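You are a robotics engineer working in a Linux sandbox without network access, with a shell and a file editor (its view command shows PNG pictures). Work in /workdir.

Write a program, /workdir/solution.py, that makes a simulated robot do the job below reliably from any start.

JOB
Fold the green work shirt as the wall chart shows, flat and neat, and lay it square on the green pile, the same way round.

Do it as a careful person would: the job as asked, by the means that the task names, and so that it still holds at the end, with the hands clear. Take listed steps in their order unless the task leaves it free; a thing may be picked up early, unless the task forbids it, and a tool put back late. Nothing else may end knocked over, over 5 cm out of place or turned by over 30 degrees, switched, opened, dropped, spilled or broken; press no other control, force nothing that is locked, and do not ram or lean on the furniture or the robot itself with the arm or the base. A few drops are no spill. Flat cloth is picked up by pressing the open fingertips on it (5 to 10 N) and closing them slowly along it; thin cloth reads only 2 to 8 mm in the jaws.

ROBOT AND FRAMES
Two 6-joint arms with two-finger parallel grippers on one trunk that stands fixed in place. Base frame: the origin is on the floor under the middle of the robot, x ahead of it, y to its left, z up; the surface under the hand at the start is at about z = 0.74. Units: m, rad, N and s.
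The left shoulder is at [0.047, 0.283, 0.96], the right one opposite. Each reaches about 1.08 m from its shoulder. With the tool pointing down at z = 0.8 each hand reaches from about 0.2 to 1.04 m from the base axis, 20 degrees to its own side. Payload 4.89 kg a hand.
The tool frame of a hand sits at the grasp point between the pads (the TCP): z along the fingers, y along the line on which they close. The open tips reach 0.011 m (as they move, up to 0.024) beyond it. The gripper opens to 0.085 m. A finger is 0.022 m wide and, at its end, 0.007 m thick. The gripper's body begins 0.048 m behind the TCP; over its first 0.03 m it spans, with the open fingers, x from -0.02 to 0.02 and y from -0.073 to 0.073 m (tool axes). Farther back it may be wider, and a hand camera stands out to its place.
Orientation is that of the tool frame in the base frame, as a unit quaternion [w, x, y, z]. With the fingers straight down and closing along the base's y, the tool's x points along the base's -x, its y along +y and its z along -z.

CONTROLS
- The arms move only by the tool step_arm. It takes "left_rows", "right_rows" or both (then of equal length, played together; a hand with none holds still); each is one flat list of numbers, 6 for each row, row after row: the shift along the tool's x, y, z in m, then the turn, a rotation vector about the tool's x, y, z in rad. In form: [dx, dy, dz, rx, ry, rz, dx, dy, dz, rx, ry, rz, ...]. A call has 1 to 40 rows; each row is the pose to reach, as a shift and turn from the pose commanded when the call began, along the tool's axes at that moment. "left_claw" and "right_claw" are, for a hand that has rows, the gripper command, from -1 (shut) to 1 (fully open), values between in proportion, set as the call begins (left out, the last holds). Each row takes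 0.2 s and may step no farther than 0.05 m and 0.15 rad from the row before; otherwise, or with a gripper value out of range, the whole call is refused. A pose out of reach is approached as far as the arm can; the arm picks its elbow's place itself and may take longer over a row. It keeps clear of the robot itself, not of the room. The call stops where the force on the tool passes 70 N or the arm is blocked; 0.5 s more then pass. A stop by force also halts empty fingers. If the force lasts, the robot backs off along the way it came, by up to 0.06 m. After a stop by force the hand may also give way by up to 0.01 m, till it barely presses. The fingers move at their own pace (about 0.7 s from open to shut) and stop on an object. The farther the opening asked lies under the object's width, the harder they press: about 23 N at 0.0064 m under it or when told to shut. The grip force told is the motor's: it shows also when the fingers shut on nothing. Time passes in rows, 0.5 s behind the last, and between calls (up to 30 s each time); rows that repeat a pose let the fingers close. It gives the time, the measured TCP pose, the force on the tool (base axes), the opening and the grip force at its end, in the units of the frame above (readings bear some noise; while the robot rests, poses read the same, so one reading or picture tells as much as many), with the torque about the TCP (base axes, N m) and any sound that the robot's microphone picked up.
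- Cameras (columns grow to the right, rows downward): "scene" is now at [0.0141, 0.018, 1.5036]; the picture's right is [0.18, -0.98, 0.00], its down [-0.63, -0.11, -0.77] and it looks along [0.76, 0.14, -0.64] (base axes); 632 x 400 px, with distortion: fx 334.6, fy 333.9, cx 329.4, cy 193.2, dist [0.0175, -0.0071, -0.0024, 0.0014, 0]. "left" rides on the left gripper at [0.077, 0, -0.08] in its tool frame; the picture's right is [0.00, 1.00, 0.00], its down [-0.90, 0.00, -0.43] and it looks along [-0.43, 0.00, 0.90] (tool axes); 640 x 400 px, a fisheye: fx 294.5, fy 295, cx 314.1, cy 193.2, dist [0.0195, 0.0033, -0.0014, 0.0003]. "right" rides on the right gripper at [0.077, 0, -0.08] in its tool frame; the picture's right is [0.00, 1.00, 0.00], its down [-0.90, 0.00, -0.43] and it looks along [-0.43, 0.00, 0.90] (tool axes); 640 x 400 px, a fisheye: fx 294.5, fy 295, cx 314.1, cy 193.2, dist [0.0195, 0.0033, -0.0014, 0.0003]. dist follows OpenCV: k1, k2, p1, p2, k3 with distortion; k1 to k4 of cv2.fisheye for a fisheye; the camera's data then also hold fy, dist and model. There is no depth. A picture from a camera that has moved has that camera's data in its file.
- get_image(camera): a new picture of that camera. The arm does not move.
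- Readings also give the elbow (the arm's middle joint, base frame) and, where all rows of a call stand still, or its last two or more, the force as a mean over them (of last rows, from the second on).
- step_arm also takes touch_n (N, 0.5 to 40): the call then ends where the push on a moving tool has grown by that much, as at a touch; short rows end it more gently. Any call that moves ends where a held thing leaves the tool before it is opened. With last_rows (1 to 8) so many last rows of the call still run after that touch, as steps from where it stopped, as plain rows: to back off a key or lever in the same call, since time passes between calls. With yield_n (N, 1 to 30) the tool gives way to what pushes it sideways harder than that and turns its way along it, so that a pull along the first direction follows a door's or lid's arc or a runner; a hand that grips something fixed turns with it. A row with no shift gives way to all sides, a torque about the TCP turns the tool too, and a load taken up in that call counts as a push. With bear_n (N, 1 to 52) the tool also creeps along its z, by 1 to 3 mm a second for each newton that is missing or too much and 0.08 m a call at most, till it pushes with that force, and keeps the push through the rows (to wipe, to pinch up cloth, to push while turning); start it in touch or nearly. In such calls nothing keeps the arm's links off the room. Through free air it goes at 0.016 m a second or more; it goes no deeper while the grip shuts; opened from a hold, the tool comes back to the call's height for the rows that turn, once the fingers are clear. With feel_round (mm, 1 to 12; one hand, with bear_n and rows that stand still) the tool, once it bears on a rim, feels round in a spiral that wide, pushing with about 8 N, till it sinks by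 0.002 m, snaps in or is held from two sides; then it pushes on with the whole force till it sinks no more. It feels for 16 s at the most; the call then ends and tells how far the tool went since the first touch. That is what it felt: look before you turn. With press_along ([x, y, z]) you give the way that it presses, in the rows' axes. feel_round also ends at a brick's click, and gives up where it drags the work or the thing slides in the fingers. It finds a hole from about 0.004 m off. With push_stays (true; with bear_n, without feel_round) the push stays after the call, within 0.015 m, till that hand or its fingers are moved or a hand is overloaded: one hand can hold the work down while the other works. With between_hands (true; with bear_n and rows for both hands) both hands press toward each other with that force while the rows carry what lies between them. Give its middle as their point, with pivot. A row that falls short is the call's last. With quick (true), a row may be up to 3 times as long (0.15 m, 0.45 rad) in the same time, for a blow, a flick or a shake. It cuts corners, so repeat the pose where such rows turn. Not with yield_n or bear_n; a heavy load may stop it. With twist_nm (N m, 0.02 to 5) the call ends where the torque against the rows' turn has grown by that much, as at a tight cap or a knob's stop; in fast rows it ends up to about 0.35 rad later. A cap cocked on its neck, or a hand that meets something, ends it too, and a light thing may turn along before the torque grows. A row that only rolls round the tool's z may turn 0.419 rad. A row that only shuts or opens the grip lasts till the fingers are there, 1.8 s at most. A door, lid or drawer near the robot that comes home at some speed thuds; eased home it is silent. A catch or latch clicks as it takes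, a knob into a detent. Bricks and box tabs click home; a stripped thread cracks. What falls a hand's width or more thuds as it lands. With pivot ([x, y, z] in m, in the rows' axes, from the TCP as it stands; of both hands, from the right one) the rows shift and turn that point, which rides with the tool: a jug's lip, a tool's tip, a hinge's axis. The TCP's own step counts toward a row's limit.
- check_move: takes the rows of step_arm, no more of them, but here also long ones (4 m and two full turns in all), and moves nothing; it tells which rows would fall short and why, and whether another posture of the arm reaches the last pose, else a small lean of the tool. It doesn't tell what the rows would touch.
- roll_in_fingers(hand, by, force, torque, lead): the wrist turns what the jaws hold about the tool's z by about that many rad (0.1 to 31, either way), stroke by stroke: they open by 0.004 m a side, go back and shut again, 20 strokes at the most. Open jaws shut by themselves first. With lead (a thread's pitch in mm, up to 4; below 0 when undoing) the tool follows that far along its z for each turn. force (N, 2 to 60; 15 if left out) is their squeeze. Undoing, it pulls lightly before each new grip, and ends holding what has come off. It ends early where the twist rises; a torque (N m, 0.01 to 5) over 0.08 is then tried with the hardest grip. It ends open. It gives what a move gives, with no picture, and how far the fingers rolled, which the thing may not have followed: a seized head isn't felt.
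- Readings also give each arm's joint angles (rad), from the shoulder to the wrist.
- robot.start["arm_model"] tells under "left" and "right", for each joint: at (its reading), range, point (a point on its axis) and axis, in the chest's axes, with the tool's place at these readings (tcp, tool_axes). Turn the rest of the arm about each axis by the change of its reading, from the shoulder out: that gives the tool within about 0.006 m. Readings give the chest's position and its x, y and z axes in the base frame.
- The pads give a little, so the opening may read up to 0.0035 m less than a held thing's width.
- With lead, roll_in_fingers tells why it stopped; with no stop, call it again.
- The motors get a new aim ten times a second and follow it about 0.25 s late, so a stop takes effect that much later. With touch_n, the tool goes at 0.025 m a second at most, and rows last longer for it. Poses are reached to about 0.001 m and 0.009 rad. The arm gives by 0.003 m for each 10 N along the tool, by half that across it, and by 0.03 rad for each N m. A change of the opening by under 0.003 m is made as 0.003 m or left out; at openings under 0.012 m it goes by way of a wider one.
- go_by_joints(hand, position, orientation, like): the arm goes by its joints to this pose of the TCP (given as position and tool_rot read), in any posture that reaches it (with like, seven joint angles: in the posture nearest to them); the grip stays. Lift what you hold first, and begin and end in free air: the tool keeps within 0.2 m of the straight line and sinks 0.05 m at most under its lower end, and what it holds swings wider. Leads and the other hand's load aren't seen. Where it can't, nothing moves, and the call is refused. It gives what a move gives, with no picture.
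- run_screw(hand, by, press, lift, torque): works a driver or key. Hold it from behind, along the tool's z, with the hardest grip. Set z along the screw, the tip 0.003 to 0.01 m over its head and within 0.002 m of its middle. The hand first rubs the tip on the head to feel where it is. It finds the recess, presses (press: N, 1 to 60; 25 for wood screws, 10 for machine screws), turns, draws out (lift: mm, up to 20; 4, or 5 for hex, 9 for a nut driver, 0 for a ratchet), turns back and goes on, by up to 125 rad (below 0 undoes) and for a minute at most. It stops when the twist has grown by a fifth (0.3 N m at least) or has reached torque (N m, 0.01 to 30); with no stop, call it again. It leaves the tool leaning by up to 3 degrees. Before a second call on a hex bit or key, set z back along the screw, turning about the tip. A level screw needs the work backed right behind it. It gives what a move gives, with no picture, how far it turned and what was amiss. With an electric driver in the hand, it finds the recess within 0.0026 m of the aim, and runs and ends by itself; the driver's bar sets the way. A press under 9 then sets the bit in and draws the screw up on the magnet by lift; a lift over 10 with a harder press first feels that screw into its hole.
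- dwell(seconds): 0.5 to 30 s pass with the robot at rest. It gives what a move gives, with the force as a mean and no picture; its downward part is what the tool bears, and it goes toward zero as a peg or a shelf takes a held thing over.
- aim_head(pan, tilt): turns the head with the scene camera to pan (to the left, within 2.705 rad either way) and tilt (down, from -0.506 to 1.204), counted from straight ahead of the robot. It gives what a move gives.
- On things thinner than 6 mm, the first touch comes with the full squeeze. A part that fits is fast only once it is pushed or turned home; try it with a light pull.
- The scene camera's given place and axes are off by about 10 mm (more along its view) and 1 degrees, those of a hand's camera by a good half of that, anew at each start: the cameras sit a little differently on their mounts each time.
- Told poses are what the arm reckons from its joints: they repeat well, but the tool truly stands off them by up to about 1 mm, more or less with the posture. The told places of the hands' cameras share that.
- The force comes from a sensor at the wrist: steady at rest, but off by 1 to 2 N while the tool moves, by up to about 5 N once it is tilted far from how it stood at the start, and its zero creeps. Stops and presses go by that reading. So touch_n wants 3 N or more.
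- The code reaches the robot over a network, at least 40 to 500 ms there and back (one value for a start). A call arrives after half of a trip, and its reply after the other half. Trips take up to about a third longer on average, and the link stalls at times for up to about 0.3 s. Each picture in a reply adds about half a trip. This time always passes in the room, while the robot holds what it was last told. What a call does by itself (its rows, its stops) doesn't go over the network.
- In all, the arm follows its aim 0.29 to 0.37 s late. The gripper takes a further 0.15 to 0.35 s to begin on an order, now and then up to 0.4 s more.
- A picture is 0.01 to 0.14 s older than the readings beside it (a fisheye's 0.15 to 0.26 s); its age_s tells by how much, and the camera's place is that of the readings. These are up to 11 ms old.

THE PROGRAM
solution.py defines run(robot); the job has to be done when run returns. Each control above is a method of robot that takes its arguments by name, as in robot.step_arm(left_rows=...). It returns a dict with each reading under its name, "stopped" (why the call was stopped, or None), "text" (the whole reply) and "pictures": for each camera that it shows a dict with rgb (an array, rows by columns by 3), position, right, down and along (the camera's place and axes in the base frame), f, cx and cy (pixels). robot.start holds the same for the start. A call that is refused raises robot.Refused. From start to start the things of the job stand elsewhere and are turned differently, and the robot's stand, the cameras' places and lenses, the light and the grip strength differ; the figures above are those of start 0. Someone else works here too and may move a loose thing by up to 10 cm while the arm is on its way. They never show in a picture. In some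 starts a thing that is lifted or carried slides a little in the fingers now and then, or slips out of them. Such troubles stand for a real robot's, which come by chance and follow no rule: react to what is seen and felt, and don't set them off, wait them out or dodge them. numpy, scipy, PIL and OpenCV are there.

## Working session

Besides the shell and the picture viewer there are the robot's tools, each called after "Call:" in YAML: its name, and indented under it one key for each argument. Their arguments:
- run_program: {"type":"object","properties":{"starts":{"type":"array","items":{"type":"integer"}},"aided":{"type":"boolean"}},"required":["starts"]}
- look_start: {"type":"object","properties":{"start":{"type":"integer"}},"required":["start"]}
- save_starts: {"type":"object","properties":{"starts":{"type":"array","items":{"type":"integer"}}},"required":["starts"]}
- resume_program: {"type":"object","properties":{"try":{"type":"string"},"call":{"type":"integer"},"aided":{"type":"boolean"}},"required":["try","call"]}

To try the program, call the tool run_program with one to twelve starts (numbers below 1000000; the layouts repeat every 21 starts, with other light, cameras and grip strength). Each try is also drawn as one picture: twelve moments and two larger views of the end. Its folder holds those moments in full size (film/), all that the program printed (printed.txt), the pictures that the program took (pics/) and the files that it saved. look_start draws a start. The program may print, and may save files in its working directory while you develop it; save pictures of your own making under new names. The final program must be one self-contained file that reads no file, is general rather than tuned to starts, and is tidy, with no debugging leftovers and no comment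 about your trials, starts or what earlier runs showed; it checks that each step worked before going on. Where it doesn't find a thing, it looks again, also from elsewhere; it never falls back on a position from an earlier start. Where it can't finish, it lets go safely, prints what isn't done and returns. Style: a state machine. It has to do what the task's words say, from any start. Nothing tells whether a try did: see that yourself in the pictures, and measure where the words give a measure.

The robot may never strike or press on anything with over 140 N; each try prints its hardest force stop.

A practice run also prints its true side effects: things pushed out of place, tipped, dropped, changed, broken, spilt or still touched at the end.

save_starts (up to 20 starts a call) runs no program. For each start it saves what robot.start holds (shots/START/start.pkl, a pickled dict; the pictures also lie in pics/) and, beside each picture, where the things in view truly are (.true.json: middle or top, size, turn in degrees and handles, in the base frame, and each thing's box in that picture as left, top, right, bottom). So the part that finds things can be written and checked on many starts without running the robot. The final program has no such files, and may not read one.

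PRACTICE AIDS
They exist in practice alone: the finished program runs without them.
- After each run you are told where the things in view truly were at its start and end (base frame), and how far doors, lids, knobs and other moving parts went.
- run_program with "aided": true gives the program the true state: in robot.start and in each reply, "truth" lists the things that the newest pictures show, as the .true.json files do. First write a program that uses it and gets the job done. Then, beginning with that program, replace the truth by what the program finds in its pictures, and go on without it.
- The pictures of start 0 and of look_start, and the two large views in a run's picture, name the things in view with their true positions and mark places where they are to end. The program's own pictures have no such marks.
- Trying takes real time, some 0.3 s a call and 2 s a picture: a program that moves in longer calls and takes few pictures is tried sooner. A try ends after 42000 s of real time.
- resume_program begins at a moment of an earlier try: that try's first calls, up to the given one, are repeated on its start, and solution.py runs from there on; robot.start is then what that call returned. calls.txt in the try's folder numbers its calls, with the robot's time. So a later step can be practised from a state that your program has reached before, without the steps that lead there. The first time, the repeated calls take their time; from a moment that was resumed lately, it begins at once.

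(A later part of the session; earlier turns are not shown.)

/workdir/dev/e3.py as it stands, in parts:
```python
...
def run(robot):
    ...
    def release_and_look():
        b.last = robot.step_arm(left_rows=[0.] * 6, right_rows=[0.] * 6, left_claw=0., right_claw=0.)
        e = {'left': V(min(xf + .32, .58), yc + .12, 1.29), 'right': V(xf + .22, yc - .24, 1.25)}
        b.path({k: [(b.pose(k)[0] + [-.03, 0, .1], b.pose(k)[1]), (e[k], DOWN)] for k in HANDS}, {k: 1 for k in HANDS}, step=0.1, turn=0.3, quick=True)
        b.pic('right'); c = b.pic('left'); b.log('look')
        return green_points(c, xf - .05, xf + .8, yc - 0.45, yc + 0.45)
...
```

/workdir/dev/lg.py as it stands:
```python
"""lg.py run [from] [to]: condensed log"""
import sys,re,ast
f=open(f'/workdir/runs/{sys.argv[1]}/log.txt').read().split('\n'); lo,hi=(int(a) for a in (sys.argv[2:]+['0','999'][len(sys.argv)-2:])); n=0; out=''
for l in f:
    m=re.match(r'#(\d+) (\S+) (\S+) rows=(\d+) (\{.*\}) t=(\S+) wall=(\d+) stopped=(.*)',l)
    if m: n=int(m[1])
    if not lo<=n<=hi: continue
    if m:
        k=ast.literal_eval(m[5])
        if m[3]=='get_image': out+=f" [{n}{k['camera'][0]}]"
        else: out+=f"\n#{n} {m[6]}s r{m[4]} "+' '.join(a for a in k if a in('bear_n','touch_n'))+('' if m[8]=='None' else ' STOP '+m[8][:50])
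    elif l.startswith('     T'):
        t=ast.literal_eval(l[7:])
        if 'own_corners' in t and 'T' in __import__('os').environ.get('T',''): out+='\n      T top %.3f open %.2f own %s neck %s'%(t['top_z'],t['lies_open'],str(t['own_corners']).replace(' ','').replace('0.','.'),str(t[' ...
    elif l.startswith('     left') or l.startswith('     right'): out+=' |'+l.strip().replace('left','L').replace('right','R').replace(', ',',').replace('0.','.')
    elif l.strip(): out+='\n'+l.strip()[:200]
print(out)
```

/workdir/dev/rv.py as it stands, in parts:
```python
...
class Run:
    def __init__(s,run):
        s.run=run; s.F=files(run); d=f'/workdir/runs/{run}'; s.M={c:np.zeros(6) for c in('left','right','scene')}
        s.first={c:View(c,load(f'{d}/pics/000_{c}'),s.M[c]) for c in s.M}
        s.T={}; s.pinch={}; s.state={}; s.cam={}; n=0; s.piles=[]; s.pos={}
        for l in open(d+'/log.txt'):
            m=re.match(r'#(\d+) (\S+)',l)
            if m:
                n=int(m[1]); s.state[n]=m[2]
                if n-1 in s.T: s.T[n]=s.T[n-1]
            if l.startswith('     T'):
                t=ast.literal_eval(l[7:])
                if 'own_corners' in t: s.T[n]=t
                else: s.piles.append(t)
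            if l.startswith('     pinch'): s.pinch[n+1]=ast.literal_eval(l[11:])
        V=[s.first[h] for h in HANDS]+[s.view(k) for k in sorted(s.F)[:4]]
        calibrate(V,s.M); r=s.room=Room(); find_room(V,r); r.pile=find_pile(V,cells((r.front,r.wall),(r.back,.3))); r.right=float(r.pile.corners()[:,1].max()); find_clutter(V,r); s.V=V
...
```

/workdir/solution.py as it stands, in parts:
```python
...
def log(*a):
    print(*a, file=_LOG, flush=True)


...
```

```bash
cd /workdir; python dev/lg.py 007_start0 | cut -c1-175
```

```text
variant {'SIDE_WAY': 'lean', 'TURN_WAY': 'edge', 'HEM_LEAN': 0.3, 'TAB': (0.015, 0.008, -0.1, 0.036)}
#0 0.0s r0 
===== survey 0.0
#1 2.0s r5  |L [.4627,.2399,1.183] F [-.1,.1,-.9] w .0852 |R [.5209,-.2977,1.2026] F [-.2,.1,-.6] w .0852 [2l] [3r]
#4 6.5s r9  |L [.6001,.2003,1.1432] F [-.4,.2,.0] w .0852 |R [.5999,-.2562,1.1432] F [-.3,.3,-.4] w .0852 [5l] [6r]
#7 11.4s r0 
===== take_heap 6.5
#8 13.5s r4  |L [.7081,.2044,1.1824] F [.2,.0,-.6] w .0452 |R [.7084,-.1326,1.1825] F [.3,-.2,-.4] w .0452 [9l] [10r]
pinch {'left': ([0.577, 0.025, 0.744], -0.11), 'right': ([0.829, 0.057, 0.752], 3.22)}
#11 18.1s r9  |L [.5752,.0249,.7658] F [.2,.5,1.2] w .0364 |R [.8273,.0566,.7743] F [.2,.3,2.6] w .0364
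#12 19.4s r1 bear_n |L [.5752,.0249,.7653] F [-.4,.2,3.7] w .0364 |R [.8274,.0563,.7736] F [.1,.4,3.5] w .0364
#13 25.6s r1 bear_n |L [.5761,.0252,.7664] F [-.4,.4,6.4] w .004 |R [.8282,.0561,.7728] F [-.3,.1,6.4] w .0064
===== lay_half_folded 25.6
#14 29.4s r13  |L [.5246,.2197,1.2989] F [-.7,.4,-.9] w .004 |R [.5248,-.2798,1.2989] F [.1,.5,-1.6] w .0048
#15 33.2s r5 touch_n STOP stopped in row 3 (left hand): the force on the too |L [.5244,.2808,1.2991] F [.1,-1.7,-.4] w .004 |R [.5243,-.3409,1.2983] F [.0,2.0,-1.2] w .0048
#16 35.2s r5 touch_n STOP stopped in row 2 (left hand): the force on the too |L [.5246,.2919,1.2994] F [.6,-3.1,-1.0] w .004 |R [.525,-.3522,1.2983] F [-.2,4.1,-1.6] w .0048
stretch 0.6279
#17 40.0s r18  |L [.8934,.2512,.7858] F [.0,-.9,-.3] w .004 |R [.8925,-.373,.7867] F [.6,2.0,2.1] w .0048
===== take_second_corner 40.0
#18 44.8s r14  |R [.5963,-.0003,1.1838] F [-.2,-.2,-.2] w .0448 [19r]
pinch {'right': ([0.563, 0.037, 0.743], -0.34)}
#20 48.2s r7  |R [.5625,.0366,.7647] F [-.2,.6,1.4] w .0448
#21 49.5s r1 bear_n |R [.5625,.0366,.7642] F [-.7,.6,3.9] w .0448
#22 52.9s r1 bear_n |R [.5631,.0373,.7663] F [.4,.2,6.1] w .0028
===== hang_by_hem 52.9
#23 57.2s r16  |L [.6307,.1493,1.5171] F [1.6,.8,.1] w .0036 |R [.6323,-.2692,1.5151] F [.9,.7,.0] w .0028 [24s]
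#25 60.4s r5 touch_n STOP stopped in row 3 (left hand): the force on the too |L [.6297,.1721,1.5177] F [1.4,-1.0,.1] w .0036 |R [.6316,-.2922,1.5154] F [.3,2.8,.1] w .0028
#26 62.1s r5 touch_n STOP stopped in row 3 (left hand): the force on the too |L [.6305,.1768,1.517] F [1.3,-2.4,-.5] w .0036 |R [.6318,-.297,1.5154] F [.4,4.0,.0] w .0028
stretch 0.4535 [27s]
hanging 3 0 None
#28 64.8s r4  |L [.8862,.1714,1.4474] F [1.6,-.5,.8] w .0036 |R [.8873,-.288,1.4493] F [.5,1.8,.4] w .0028 [29s]
#30 70.6s r19  |L [.2997,.165,.9035] F [.1,-1.4,-.3] w .0036 |R [.305,-.287,.9024] F [.1,1.8,.0] w .0028 [31s]
===== take_shoulder 70.6
#32 76.1s r14  |R [.725,-.0571,1.1823] F [-.4,.1,.2] w .0448 [33r]
pinch {'right': ([0.822, 0.09, 0.743], 3.14)}
#34 79.6s r7  |R [.8194,.0895,.7647] F [-.4,.2,2.3] w .0448
#35 80.9s r1 bear_n |R [.8194,.0895,.7645] F [-.5,.1,4.2] w .0448
#36 83.7s r1 bear_n |R [.8196,.0897,.767] F [-.2,.2,7.5] w .0044
===== lay_face_down 83.7
#37 88.0s r16  |L [.7164,.3559,1.4067] F [.5,-.3,-.4] w .0036 |R [.7195,-.1692,1.3188] F [-.1,.2,-.3] w .0044 [38s]
#39 93.0s r5 touch_n STOP stopped in row 5 (right hand): the force on the to |L [.7168,.4221,1.4169] F [.8,-2.0,-.6] w .0036 |R [.7198,-.2355,1.3073] F [-.2,2.7,.1] w .004
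stretch 0.6566
#40 95.8s r3  |L [.8997,.3921,1.3737] F [.5,-.2,.1] w .0036 |R [.9024,-.2532,1.2884] F [.3,1.3,.2] w .004 [41s]
#42 101.9s r21  |L [.4827,.3919,.783] F [-.6,-.6,-.8] w .0036 |R [.3968,-.2516,.7848] F [.2,.8,-.1] w .004 [43s]
===== fold_second_side 101.9 [44l] [45r]
#46 109.9s r20  |L [.6146,.2201,1.1842] F [-.3,.2,-.3] w .0452 |R [.6144,-.1185,1.1822] F [.1,.2,-.8] w .0452 [47l] [48r] [49s]
#50 115.0s r4  |L [.6162,.25,1.0031] F [.0,.7,.0] w .0452 |R [.6152,-.149,1.0035] F [-.3,.5,.1] w .0452 [51l] [52r]
UNLIKE the shirt does not lie face down with one side in
pinch {'left': ([0.683, 0.375, 0.743], -2.18), 'right': ([0.864, -0.12, 0.743], 3.02)}
#53 119.6s r9  |L [.6877,.3829,.7642] F [1.4,-.3,6.5] w .0452 |R [.8662,-.1194,.7644] F [-.7,.4,1.1] w .0452
#54 120.9s r1 bear_n |L [.6876,.383,.7642] F [1.5,.1,6.7] w .0456 |R [.8662,-.1193,.764] F [-1.0,.0,4.3] w .0456
#55 127.1s r1 bear_n |L [.6882,.3838,.7664] F [.6,2.7,6.3] w .0032 |R [.8662,-.1191,.7662] F [-1.1,1.5,6.6] w .0048
#56 130.7s r12  |L [.6839,.3737,.7758] F [.9,1.2,1.1] w .002 |R [.4923,-.1102,.7749] F [1.5,.5,1.6] w .0044 [57s]
===== fold_hem_up 130.7 [58l] [59r]
#60 137.7s r15  |L [.5218,.2161,1.1815] F [-.1,.4,-.5] w .0448 |R [.5219,-.1217,1.1796] F [.0,.0,-.5] w .0444 [61l] [62r] [63s]
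#64 141.9s r4  |L [.525,.248,1.0027] F [.2,.3,-.1] w .0448 |R [.5252,-.1514,1.0023] F [-.4,.4,-.1] w .0444 [65l] [66r]
pinch {'left': ([0.685, 0.374, 0.745], -2.39), 'right': ([0.415, 0.369, 0.745], -0.82)}
#67 146.6s r9  |L [.6864,.3756,.7662] F [-.1,.1,.5] w .0448 |R [.4165,.3669,.7673] F [-.9,.6,3.5] w .0448
#68 147.9s r1 bear_n |L [.6865,.3754,.7649] F [-.8,.9,3.0] w .0452 |R [.4168,.3672,.767] F [-1.8,.1,4.5] w .0448
#69 154.1s r1 bear_n |L [.6864,.3748,.7668] F [1.3,.1,6.6] w .0044 |R [.4171,.3672,.7685] F [-.9,-1.0,6.5] w .004
#70 158.7s r17  |L [.6671,-.1741,.7953] F [-.8,.1,-.3] w .004 |R [.3978,-.1542,.7939] F [-.2,1.0,1.2] w .004 [71s]
===== turn_over 158.7 [72l] [73r]
#74 165.6s r14  |L [.521,.0177,1.1803] F [.0,.6,-.2] w .0448 |R [.598,-.3874,1.1793] F [-.6,.8,-.2] w .0448 [75l] [76r] [77s]
#78 170.1s r6  |L [.5215,.0402,1.0028] F [.0,.4,.1] w .0448 |R [.5213,-.241,1.0035] F [-.6,.2,-.1] w .0448 [79l] [80r]
UNLIKE the packet is not of the right width
pinch {'left': ([0.378, 0.065, 0.75], 0.07), 'right': ([0.663, 0.084, 0.75], -3.08)}
#81 174.9s r9  |L [.3776,.0645,.7724] F [.0,1.1,2.8] w .0452 |R [.663,.0848,.7716] F [-.4,.1,3.0] w .0452
#82 176.3s r1 bear_n |L [.3774,.0644,.7718] F [.0,.8,3.7] w .0452 |R [.6632,.0846,.7712] F [-.8,-.3,4.0] w .0452
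#83 178.5s r1 bear_n |L [.3779,.0639,.7731] F [-1.3,-1.6,6.3] w .0056 |R [.6633,.0853,.772] F [-.8,1.9,5.3] w .0024
#84 184.1s r22  |L [.8436,-.2784,1.1575] F [3.6,1.5,.0] w .0044 |R [.8445,-.5701,1.1691] F [.5,1.1,-1.6] w .002 [85s]
#86 189.0s r15  |L [.4969,-.2767,.8291] F [1.4,.8,.8] w .004 |R [.4859,-.5592,.8277] F [.4,.6,-1.1] w .002 [87s]
===== square_up 189.0
room {'front': 0.345, 'back': 1.135, 'wall': -0.625, 'left': 0.434, 'right': -0.266, 'tall': 0.564} ([0.664, -0.429], np.float32(-0.03947535), np.float64(0.33804813914297316))
```

View /workdir/runs/007_start0/film.png

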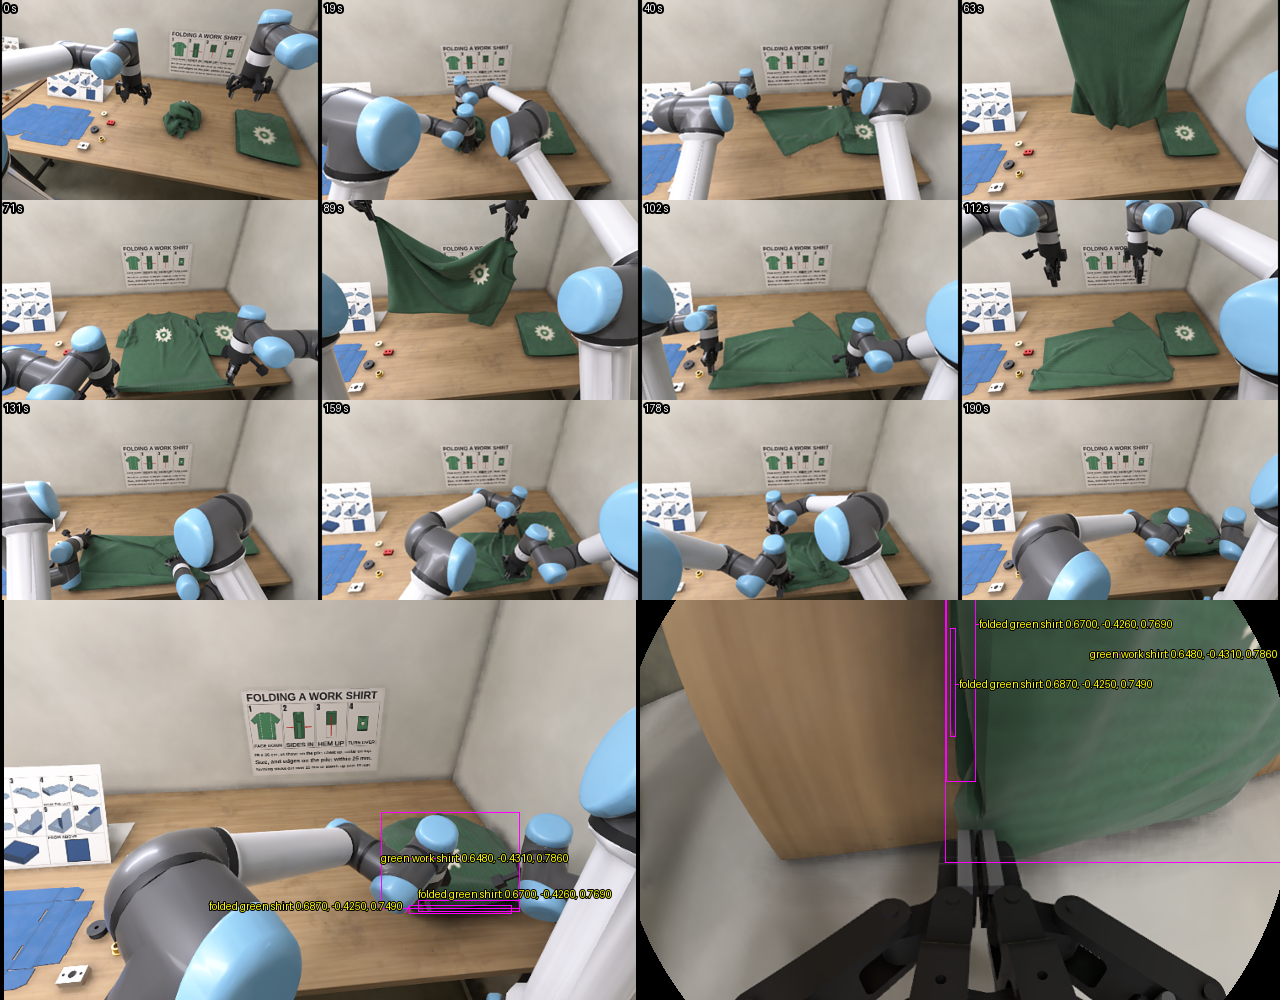

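```bash
cd /workdir && cat > dev/ov.py <<'EOF'
"""ov.py batch: one line per state"""
import sys,re,glob,ast
for d in sorted(glob.glob(f'/workdir/runs/{sys.argv[1]}_*'),key=lambda s:int(s.split('start')[1])):
    out=d.split('/')[-1]; bear=False; shut=False; wall=0
    for l in open(d+'/log.txt'):
        m=re.match(r'#(\d+) (\S+) (\S+) rows=(\d+) (\{.*\}) t=(\S+) wall=(\d+) stopped=(.*)',l)
        if m:
            k=ast.literal_eval(m[5]); wall=m[7]; shut='bear_n' in k and -1.0 in (k.get('left_claw'),k.get('right_claw')); n=m[1]
            if m[8]!='None' and 'touch_n' not in k: out+=f' STOP#{n}'
        elif l.startswith('variant'): out+=' '+' '.join(str(v) for v in (ast.literal_eval(l[8:].strip()) or {}).values())+'\n   '
        elif l.startswith('====='): a=l.split(); out+=f" |{a[1].replace('take_','t_').replace('fold_','f_')[:9]}@{float(a[2]):.0f}"
        elif l.startswith(('     left','     right')) and shut: out+=' w%.1f'%(float(l.split()[-1])*1000)
        elif l.startswith('     stretch'): out+=' s'+l.split()[1][1:5]
        elif l.startswith('UNLIKE'): out+=' U'
        elif l.startswith('     hanging 2'): out+=' h'+l.split()[-1][1:-1]
    print(out,'wall',wall)
EOF
python dev/ov.py 007
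```

```text
007_start0 lean edge 0.3 (0.015, 0.008, -0.1, 0.036)
    |survey@0 |t_heap@6 w4.0 w6.4 |lay_half_@26 s.627 |t_second_@40 w2.8 |hang_by_h@53 s.453 |t_shoulde@71 w4.4 |lay_face_@84 s.656 |f_second_@102 U w3.2 w4.8 |f_hem_up@131 w4.4 w4.0 |turn_over@159 U w5.6 w2.4 |square_up@189 wall 7718
007_start1 lean edge 0.9 (0.015, 0.008, -0.1, 0.036)
    |survey@0 |t_heap@5 w3.5 w4.8 |lay_half_@18 s.615 |t_second_@31 w2.9 |hang_by_h@44 s.434 |t_shoulde@57 w4.5 |lay_face_@70 s.643 |f_second_@86 U w2.6 w7.7 |f_hem_up@108 w4.5 w3.5 |turn_over@127 U w6.4 w1.9 |square_up@151 w35.5 |square_up@172 U wall 6870
007_start3 twist edge 0.9 (0.015, 0.008, -0.1, 0.036)
    |survey@0 |t_heap@6 w3.6 w6.0 |lay_half_@19 s.616 |t_second_@31 w4.0 |hang_by_h@46 s.447 |t_shoulde@61 w5.2 |lay_face_@76 s.653 |f_second_@92 U w3.6 w3.6 |f_hem_up@116 w2.9 w4.8 |turn_over@138 U w7.5 w2.0 |square_up@166 STOP#96 wall 7229
007_start4 lean lean 0.9 (0.013, 0.002, -0.1, 0.045)
    |survey@0 |t_heap@6 w3.8 w8.4 |lay_half_@18 s.611 |t_second_@31 w2.8 |hang_by_h@45 s.442 |t_shoulde@59 w3.8 |lay_face_@70 s.664 |f_second_@88 U w2.4 w4.6 |f_hem_up@111 w3.5 w5.9 |turn_over@132 w5.3 w4.6 |square_up@158 w3.8 |square_up@184 w9.1 |square_up@206 wall 7784
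007_start5 lean lean 0.9 (0.016, 0.003, -0.15, 0.04) tail
    |survey@0 |t_heap@5 w4.3 w6.7 |lay_half_@16 |t_tail@16 h.785 |pinch_tai@32 w4.8 |lay_diago@40 s.793 |t_collar@54 w6.0 |lay_half_@68 s.555 |t_second_@78 w5.3 |hang_by_h@92 s.477 |t_shoulde@107 w4.3 |lay_face_@120 s.644 |f_second_@140 U w4.3 w3.6 |f_hem_up@163 w3.6 w2.9 |turn_over@182 U w2.4 w4.0 |square_up@205 wall 8569
007_start8 edge corner 0.3 (0.016, 0.003, -0.15, 0.04)
    |survey@0 |t_heap@6 w4.0 w7.2 |lay_half_@19 s.598 |t_second_@32 w5.2 |hang_by_h@47 s.421 |t_shoulde@62 w4.0 |lay_face_@72 s.651 |f_second_@90 U w5.6 w3.6 |f_hem_up@116 w3.2 w3.6 |turn_over@138 |t_any@144 |t_any@145 w6.8 |t_tail@160 h.415 |pinch_tai@174 w10.4 wall 8572
007_start12 twist lean 0.3 (0.016, 0.003, -0.15, 0.04)
    |survey@0 |t_heap@6 w3.6 w7.6 |lay_half_@18 s.596 |t_second_@30 w4.0 |hang_by_h@45 s.435 |t_shoulde@61 w5.2 |lay_face_@76 s.653 |f_second_@94 U w4.4 w4.4 |f_hem_up@120 w4.0 w2.4 |turn_over@145 U w4.8 w3.2 |square_up@174 w5.2 |square_up@204 wall 7578
007_start13 twist edge 0.3 (0.015, 0.008, -0.1, 0.036) swap
    |survey@0 |t_heap@5 w3.5 w7.5 |lay_half_@20 s.630 |t_second_@32 w2.7 |hang_by_h@46 s.444 |swap_hand@52 |t_hem@60 w2.5 w4.7 |hang_by_h@72 s.420 |swap_hand@78 |hand_over@85 |t_any@98 w3.5 |t_tail@112 h.675 |pinch_tai@123 w6.0 |lay_diago@131 s.738 |t_collar@145 w3.5 |lay_half_@155 s.538 |t_second_@165 w2.5 |hang_by_h@176 s.399 U wall 8328
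007_start17 lean corner 0.9 (0.013, 0.002, -0.1, 0.045)
    |survey@0 |t_heap@5 w4.4 w9.2 |lay_half_@16 s.616 |t_second_@29 w4.0 |hang_by_h@42 s.445 |t_shoulde@55 w4.0 |lay_face_@64 s.662 |f_second_@79 U w3.2 w6.0 |f_hem_up@99 w3.2 w3.6 |turn_over@119 U w4.0 w4.4 |square_up@141 STOP#87 |t_packet@144 w5.2 |t_tail@157 h.79 |pinch_tai@169 w3.6 |lay_diago@180 s.693 |t_collar@193 wall 7697
007_start18 edge edge 0.9 (0.016, 0.003, -0.15, 0.04)
    |survey@0 |t_heap@7 w4.4 w7.3 |lay_half_@24 s.601 |t_second_@36 w2.4 |hang_by_h@52 s.462 |t_shoulde@70 w3.5 |lay_face_@81 s.656 |f_second_@99 U w5.9 w4.4 |f_hem_up@127 w3.5 w4.4 |turn_over@155 U w5.3 w2.0 |square_up@184 w16.1 STOP#98 wall 8027
007_start19 edge lean 0.9 (0.013, 0.002, -0.1, 0.045)
    |survey@0 |t_heap@6 w3.5 w7.9 |lay_half_@19 s.594 |t_second_@30 w4.0 |hang_by_h@41 s.395 U |hand_over@46 |t_any@58 w3.5 |t_tail@70 h.775 |pinch_tai@83 w3.5 |lay_diago@91 s.732 |t_collar@104 w3.5 |lay_half_@116 s.575 |t_second_@128 w5.5 |hang_by_h@137 s.518 U |hand_over@145 |t_any@157 w3.5 |t_tail@169 h.61 |pinch_tai@182 w4.0 wall 9171
007_start20 twist corner 0.3 (0.013, 0.002, -0.1, 0.045)
    |survey@0 |t_heap@5 w6.0 w7.6 |lay_half_@20 s.608 |t_second_@31 w2.4 |hang_by_h@42 s.443 |t_shoulde@56 w4.8 |lay_face_@69 s.655 |f_second_@84 U w4.8 w4.0 |f_hem_up@106 w4.8 w2.8 |turn_over@128 U w6.8 w5.6 |square_up@152 w4.0 |square_up@171 U wall 7290
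```

```bash
cd /workdir && wc -l src/*.py dev/*.py && cat src/s1_geom.py src/s3_motion.py
```

```text
   165 src/s1_geom.py
   366 src/s2_vision.py
   225 src/s3_motion.py
   584 src/s4_states.py
   155 src/s9_debug.py
     5 src/variants.py
    58 dev/base0.py
     8 dev/c1.py
    25 dev/c2.py
    20 dev/e1.py
    65 dev/e2.py
    85 dev/e3.py
    30 dev/fake0.py
    18 dev/g1.py
    33 dev/kin0.py
    17 dev/lg.py
     6 dev/mkdebug.py
    11 dev/mont.py
    18 dev/o1.py
    16 dev/ov.py
    18 dev/pm.py
    37 dev/rv.py
     8 dev/short.py
    22 dev/short2.py
    14 dev/t.py
    31 dev/util.py
    19 dev/v1.py
    16 dev/v2.py
    21 dev/v3.py
    26 dev/vis0.py
  2122 total
"""Fold the green work shirt as the wall chart shows and lay it square on the green pile."""
import itertools

import cv2
import numpy as np
from scipy.optimize import least_squares, nnls
from scipy.spatial.transform import Rotation

LEFT, RIGHT = 'left', 'right'
HANDS = (LEFT, RIGHT)
SIDE = {LEFT: 1.0, RIGHT: -1.0}
OTHER = {LEFT: RIGHT, RIGHT: LEFT}
TABLE = 0.74

# The shirt, measured from its hem and its middle line, and its folded size.
HALF_HEM, PRINT_AT, SHOULDER_AT, COLLAR_AT = 0.2375, 0.479, 0.63, 0.665
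FOLDED_WIDTH, FOLDED_LENGTH, COLLAR_TO_FOLD = 0.286, 0.357, 0.076


class Trouble(Exception):
    """A move or a grip did not come out as it should."""


class Missed(Trouble):
    """A pinch caught too little of the cloth."""


class Unlike(Exception):
    """The shirt does not lie as the next step needs it."""


def expect(condition, otherwise):
    if not condition:
        raise Unlike(otherwise)


# ---------------------------------------------------------------- geometry

def vec(*values):
    return np.array(values, float)


def norm(v):
    return float(np.linalg.norm(v))


def unit(v):
    return np.asarray(v, float) / (norm(v) + 1e-12)


def heading(angle):
    return vec(np.cos(angle), np.sin(angle))


def angle_of(v):
    return float(np.arctan2(v[1], v[0]))


def left_of(v):
    return vec(-v[1], v[0])


def wrap(angle, period=2 * np.pi):
    return (angle + period / 2) % period - period / 2


def above(xy, height):
    """The point that lies a given height over a place on the table."""
    return vec(xy[0], xy[1], TABLE + height)


def turn(rotation_vector):
    return Rotation.from_rotvec(rotation_vector).as_matrix()


def turn_between(a, b):
    return Rotation.from_matrix(a.T @ b).as_rotvec()


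def tool_frame(yaw, lean=(0.0, 0.0)):
    """Fingers down, turned by yaw, then leant so that they point along the level vector lean (rad)."""
    lean = np.asarray(lean, float)
    axis = np.stack([lean[..., 1], -lean[..., 0], 0 * lean[..., 0]], -1)
    c, s = np.cos(yaw), np.sin(yaw)
    return turn(axis) @ np.array([[-c, -s, 0], [-s, c, 0], [0, 0, -1]])


# ---------------------------------------------------------------- the arms

UPPER_ARM, FOREARM, WRIST, TOOL, WRIST_OFFSET = 0.425, 0.392, 0.100, 0.242, 0.134
FINGERTIP = 0.023
STRETCH = 0.806
BALL_RADII = vec(0.06, 0.06, 0.065, 0.065, 0.05, 0.045, 0.045, 0.05, 0.05, 0.05, 0.05,
                 0.05, 0.045, 0.042, 0.04, 0.024, 0.024, 0.027, 0.012)


def arm_base(hand):
    return vec(0.06, 0.42 * SIDE[hand], 0.96)


def span(hand, point):
    """Level distance of a point from the arm's base."""
    return norm(np.asarray(point)[:2] - arm_base(hand)[:2])


def farthest_x(hand, y, radius):
    """The largest x at this y that lies within a radius of the arm's base."""
    base = arm_base(hand)
    return base[0] + np.sqrt(max(radius ** 2 - (y - base[1]) ** 2, 0.0))


def arm_shape(hand, tip, frames):
    """For several tool frames at one fingertip place: balls that cover the arm, its stretch and two wrist angles."""
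    s, base, up = SIDE[hand], arm_base(hand), vec(0, 0, 1)
    x, y, z = frames[:, :, 0], frames[:, :, 1], frames[:, :, 2]
    position = tip - FINGERTIP * z
    hub = position - TOOL * z
    w = hub - base
    r = np.sqrt(np.maximum(w[:, 0] ** 2 + w[:, 1] ** 2 - WRIST_OFFSET ** 2, 1e-6))
    azimuth = np.arctan2(w[:, 1], w[:, 0]) + s * np.arctan2(WRIST_OFFSET, r)
    out = np.stack([np.cos(azimuth), np.sin(azimuth), 0 * r], 1)
    inner = s * np.stack([out[:, 1], -out[:, 0], 0 * r], 1)
    pitch = np.arctan2((z * out).sum(1), -z[:, 2])
    link = out * np.cos(pitch)[:, None] + up * np.sin(pitch)[:, None]
    a, b = r - WRIST * np.cos(pitch), w[:, 2] - WRIST * np.sin(pitch)
    stretch = np.hypot(a, b)
    bend = np.arccos(np.clip((stretch ** 2 - UPPER_ARM ** 2 - FOREARM ** 2) / (2 * UPPER_ARM * FOREARM), -1, 1))
    lift = np.arctan2(a, b) - np.arctan2(FOREARM * np.sin(bend), UPPER_ARM + FOREARM * np.cos(bend))
    elbow = base + UPPER_ARM * (out * np.sin(lift)[:, None] + up * np.cos(lift)[:, None])
    knuckle = hub - WRIST * link
    wrist = knuckle - WRIST_OFFSET * inner
    sideways = (z * inner).sum(1)
    roll = np.arctan2(-(x * np.cross(z, link)).sum(1), -(x * link).sum(1))
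    balls = [base + 0.137 * inner + t * (elbow - base) for t in (0.3, 0.65, 1)]
    balls += [elbow + t * (wrist - elbow) for t in (0, 0.25, 0.5, 0.75, 1)]
    balls += [(wrist + knuckle) / 2, knuckle, hub - 0.02 * z, hub + 0.04 * z]
    balls += [position - d * z for d in (0.15, 0.11, 0.075)]
    balls += [position - 0.055 * z + d * y for d in (-0.04, 0.04)]
    balls += [position + 0.085 * x - 0.09 * z, position - 0.01 * z]
    return np.stack(balls, 1), stretch, sideways, roll


class Room:
    """The table's edges, the walls and the strip that is free to work on."""

    def __init__(self):
        self.front, self.back, self.wall = 0.0, 2.0, -2.0
        self.left, self.right, self.tall = 2.0, -2.0, 2.0
        self.pile = None

    def ground(self, point, margin=0.035):
        """Height over the table of what lies at or close to a place."""
        return self.pile.gear.height if self.pile.covers(point[:2], margin) else 0.0

    def clearance(self, points):
        """Distance of points from the table, what stands on it, the walls and the robot's own stand."""
        x, y, z = points[..., 0], points[..., 1], points[..., 2]
        floor = TABLE + 0.025 * (y > self.left - 0.02)
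        if self.pile:
            floor = floor + self.pile.gear.height * self.pile.covers(points[..., :2], 0.02)
        sign = np.stack([self.tall - y, self.front + 0.4 - x, z - TABLE - 0.23])
        stand = np.stack([x - 0.17, z - 0.8])
        return np.min([z - floor, self.back - x, y - self.wall, np.hypot(x, y) - 0.1,
                       np.linalg.norm(np.maximum(sign, 0), axis=0),
                       np.linalg.norm(np.maximum(stand, 0), axis=0)], axis=0)


# ---------------------------------------------------------------- motion

PINCH_OPENING = 0.045
CLOTH_STIFFNESS = 150.0
LEANS = np.array([(0.0, 0.0)] + [size * heading(a) for size in np.arange(0.12, 1.5, 0.12)
                                 for a in np.linspace(0, 2 * np.pi, 8 + 2 * int(size * 14), endpoint=False)])


class Aim:
    """Where the fingertips go, the hand's yaw, the lean wished for, and whether the tips must be level."""

    def __init__(self, position, yaw, lean=(0.0, 0.0), level=False):
        self.position, self.yaw, self.lean, self.level = np.asarray(position, float), yaw, vec(*lean), level

    def turned(self, angle):
        return Aim(self.position, self.yaw + angle, self.lean, self.level)

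    def shifted(self, x, y, z):
        return Aim(self.position + [x, y, z], self.yaw, self.lean, self.level)


class Arms:
    """Plans and plays the moves of both arms, clear of the room and of each other.

    A stop is a dict with an Aim for each hand that moves. While a hand holds cloth, the half turns
    chosen at its pinch are added to the yaw of its aims.
    """

    def __init__(self, robot, room):
        self.robot, self.room, self.state = robot, room, dict(robot.start)
        self.position, self.lean = {}, {}
        self.yaw, self.half_turns = dict.fromkeys(HANDS, 0.0), dict.fromkeys(HANDS, 0.0)
        self.shut, self.strokes = set(), {}
        for hand in HANDS:
            self.read_pose(hand, with_turn=True)

    def measured(self, hand):
        w, x, y, z = self.state[hand + '_tool_rot']
        frame = Rotation.from_quat([x, y, z, w]).as_matrix()
        return self.state[hand + '_position'] + FINGERTIP * frame[:, 2], frame

    def read_pose(self, hand, with_turn=False):
        self.position[hand], frame = self.measured(hand)
        if with_turn:
            lean = self.lean[hand] = unit(frame[:2, 2]) * np.arccos(np.clip(-frame[2, 2], -1, 1))
            self.yaw[hand] += wrap(angle_of(-(turn([-lean[1], lean[0], 0]) @ frame)[:, 0]) - self.yaw[hand])

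    def frame(self, hand):
        return tool_frame(self.yaw[hand], self.lean[hand])

    def place(self, hand):
        return self.position[hand][:2]

    def height(self, hand):
        return self.position[hand][2] - TABLE

    def here(self, hand):
        return Aim(self.position[hand], self.yaw[hand] - self.half_turns[hand], self.lean[hand])

    def holds(self, hand):
        return hand in self.shut and 0.0006 < self.state[hand + '_gripper_width'] < 0.03

    def balls(self, hand):
        return arm_shape(hand, self.position[hand], self.frame(hand)[None])[0][0]

    def best_lean(self, hand, aim, others=None, previous=None):
        """The lean that suits an aim best: (lean, the arm's balls, shortfall in m, cost)."""
        if aim.level:
            leans = np.arange(-1.0, 1.01, 0.05)[:, None] * heading(aim.yaw)
        else:
            leans = np.vstack([LEANS, aim.lean])
        balls, stretch, sideways, roll = arm_shape(hand, aim.position, tool_frame(aim.yaw, leans))
        gap = (self.room.clearance(balls[:, :-1]) - BALL_RADII[:-1]).min(1)
        roll += 2 * np.pi * np.round((angle_of(aim.position - arm_base(hand)) - aim.yaw - roll) / (2 * np.pi))
        short = np.maximum(stretch - STRETCH, 0) * 3 + np.maximum(0.27 - stretch, 0) + np.maximum(-gap, 0)
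        short += 0.2 * np.maximum(abs(sideways) - 0.88, 0) + 0.1 * np.maximum(abs(roll) - 2.98, 0)
        crowding = np.maximum(0.015 - gap, 0)
        if others is not None:
            squares = (balls ** 2).sum(2)[:, :, None] + (others ** 2).sum(1) - 2 * balls @ others.T
            apart = (np.sqrt(np.maximum(squares, 0)) - BALL_RADII[:, None] - BALL_RADII).min((1, 2))
            short += np.maximum(0.015 - apart, 0)
            crowding += 0.5 * np.maximum(0.05 - apart, 0)
        cost = 200 * short + 12 * crowding + 8 * np.maximum(stretch - 0.78, 0) + ((leans - aim.lean) ** 2).sum(1)
        if previous is not None:
            cost += 0.3 * ((leans - previous) ** 2).sum(1)
        best = np.argmin(cost)
        return leans[best], balls[best], short[best], cost[best]

    def settle(self, stop, previous=None):
        """Leans for the hands at one stop: (leans, shortfall, cost)."""
        balls = {hand: None if hand in stop else self.balls(hand) for hand in HANDS}
        found = {}
        for hand in (list(stop) * 2)[:2 * len(stop) - 1]:
            found[hand] = self.best_lean(hand, stop[hand], balls[OTHER[hand]], previous and previous[hand])
            balls[hand] = found[hand][1]
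        return ({hand: f[0] for hand, f in found.items()},
                sum(f[2] for f in found.values()), sum(f[3] for f in found.values()))

    def choose_half_turns(self, stops):
        """Half a turn makes no difference to a pinch: (cost, shortfall at the pinch, half turns that suit best)."""
        choices, weights = [], vec(4.0, *[1.0] * (len(stops) - 1))
        for hand, first in stops[0].items():
            scored = []
            for extra in np.pi * np.arange(-3, 4):
                if abs(first.yaw + extra - angle_of(first.position - arm_base(hand))) < 3.3:
                    cost = weights @ [self.best_lean(hand, stop[hand].turned(extra))[3] for stop in stops]
                    scored.append((cost + 0.04 * abs(first.yaw + extra - self.yaw[hand]), extra))
            choices.append(sorted(scored)[:2])
        results = []
        for choice in itertools.product(*choices):
            extras = {**self.half_turns, **{hand: extra for hand, (_, extra) in zip(stops[0], choice)}}
            settled = [self.settle({hand: aim.turned(extras[hand]) for hand, aim in stop.items()}) for stop in stops]
            turning = sum(abs(aim.yaw + extras[hand] - self.yaw[hand]) for hand, aim in stops[0].items())
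            results.append((weights @ [s[2] for s in settled] + 0.04 * turning, settled[0][1], extras))
        return min(results, key=lambda result: result[0])

    def move(self, stops, speed=0.5, wait=0, rest=0, opening=None):
        """Take the hands through the stops together, with still rows before (wait) and after (rest)."""
        hands = list(stops[0])
        track = {hand: [(self.position[hand], self.yaw[hand], self.lean[hand])] * (1 + wait) for hand in hands}
        for stop in stops:
            stop = {hand: stop[hand].turned(self.half_turns[hand]) for hand in hands}
            begin = {hand: track[hand][-1] for hand in hands}
            legs = int(np.ceil(max(max(norm(stop[hand].position - begin[hand][0]) / 0.2,
                                       abs(stop[hand].yaw - begin[hand][1]), 0.01) for hand in hands)))
            for leg in range(1, legs + 1):
                t = leg / legs
                now = {hand: Aim(begin[hand][0] * (1 - t) + aim.position * t, begin[hand][1] * (1 - t) + aim.yaw * t,
                                 aim.lean * t, aim.level and leg == legs) for hand, aim in stop.items()}
                last = {hand: track[hand][-1] for hand in hands}
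                leans = self.settle(now, {hand: last[hand][2] for hand in hands})[0]
                ends = {hand: (now[hand].position, now[hand].yaw, leans[hand]) for hand in hands}
                rows = max(max(norm(ends[hand][0] - last[hand][0]) / (0.2 * speed),
                               np.hypot(ends[hand][1] - last[hand][1], norm(ends[hand][2] - last[hand][2])) / 0.33)
                           for hand in hands)
                rows = max(1, int(np.ceil(rows - 0.03)))
                for hand in hands:
                    track[hand] += [tuple(a + (b - a) * row / rows for a, b in zip(last[hand], ends[hand]))
                                    for row in range(1, rows + 1)]
        track = {hand: track[hand][1:] + track[hand][-1:] * rest for hand in hands}
        for first in range(0, len(track[hands[0]]), 40):
            self.play({hand: poses[first:first + 40] for hand, poses in track.items()}, opening)
        if rest:
            for hand in hands:
                self.read_pose(hand)

    def play(self, track, opening=None, **feel):
        """One call: rows for a track of poses. With a stop by feel, the hands must not turn in it."""
        call = dict(feel)
        for hand, poses in track.items():
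            start = self.frame(hand)
            origin = self.position[hand] - FINGERTIP * start[:, 2]
            frames = [tool_frame(yaw, lean) for _, yaw, lean in poses]
            rows = np.array([np.r_[start.T @ (pose[0] - FINGERTIP * frame[:, 2] - origin), turn_between(start, frame)]
                             for pose, frame in zip(poses, frames)])
            steps = np.diff(np.vstack([np.zeros(6), rows]), axis=0).reshape(-1, 2, 3)
            if (np.linalg.norm(steps, axis=2) > [0.049, 0.148]).any():
                call['quick'] = True
            call[hand + '_rows'] = rows.ravel().tolist()
            if hand in self.shut:
                call[hand + '_claw'] = -1.0
            elif opening:
                call[hand + '_claw'] = float(np.clip(opening / 0.0425 - 1, -1, 1))
        self.state.update(self.robot.step_arm(**call))
        trouble = None if feel else self.state['stopped']
        for hand, poses in track.items():
            self.position[hand], self.yaw[hand], self.lean[hand] = poses[-1]
            if not feel and not trouble and norm(self.measured(hand)[0] - self.position[hand]) > 0.025:
                trouble = f'the {hand} hand fell short of its aim'
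        for hand in track:
            if feel or trouble:
                self.read_pose(hand, with_turn=bool(trouble))
        empty = [hand for hand in self.shut if not self.holds(hand) and not ('bear_n' in feel and hand in track)]
        if empty or trouble:
            raise Trouble(f'the {empty[0]} hand is empty' if empty else trouble)

    def pinch(self, spots, later=(), opening=PINCH_OPENING):
        """Press the open fingertips on the cloth at these aims and shut them; later are the stops to come."""
        _, short, half_turns = self.choose_half_turns([spots, *later])
        if short > 0.02:
            raise Unlike('the cloth is out of reach')
        self.half_turns = half_turns
        self.move([{hand: aim.shifted(0, 0, rise) for hand, aim in spots.items()} for rise in (0.11, 0.03, 0.006, -0.002)],
                  speed=0.55, opening=opening)
        if min(self.state[hand + '_wrist_force'][2] for hand in spots) < 3.0:
            self.press(spots)
        self.shut.update(spots)
        self.press(spots)
        for hand in spots:
            if not 0.0018 < self.state[hand + '_gripper_width'] < 0.03:
                raise Missed(f'the {hand} hand did not catch the cloth')

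    def press(self, hands):
        self.play({hand: [(self.position[hand], self.yaw[hand], self.lean[hand])] for hand in hands}, bear_n=6.5)

    def let_go(self, hands, then=()):
        """Open these hands, make the stroke that smooths what they held, lift them and go on to further stops."""
        self.shut.difference_update(hands)
        self.half_turns.update(dict.fromkeys(hands, 0.0))
        strokes = {hand: self.strokes.pop(hand, -0.03 * self.frame(hand)[:, 2]) for hand in hands}
        down = {hand: self.here(hand).shifted(0, 0, min(stroke[2], 0)) for hand, stroke in strokes.items()}
        clear = {hand: self.here(hand).shifted(*stroke) for hand, stroke in strokes.items()}
        self.move([down, clear, {hand: aim.shifted(0, 0, 0.09) for hand, aim in clear.items()}, *then],
                  wait=3, rest=2 * bool(then), opening=PINCH_OPENING)

    def tension(self):
        """The pull between the hands (N) and their distance."""
        line = self.position[LEFT] - self.position[RIGHT]
        forces = vec(*self.state['right_wrist_force']) - self.state['left_wrist_force']
        return float(forces @ unit(line)) / 2, norm(line)

    def stretch(self, most):
        """Part the hands till the cloth between them is taut; gives the distance at which it barely is."""
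        for _ in range(3):
            pull, distance = self.tension()
            if pull > 2.0 or distance > most - 0.004:
                break
            way = unit(self.position[LEFT] - self.position[RIGHT])
            steps = np.linspace(0, (most - distance) / 2, 6)[1:]
            self.play({hand: [(self.position[hand] + SIDE[hand] * step * way, self.yaw[hand], self.lean[hand])
                              for step in steps] for hand in HANDS}, touch_n=3.0)
        pull, distance = self.tension()
        return distance - max(pull - 1.2, 0.0) / CLOTH_STIFFNESS
```

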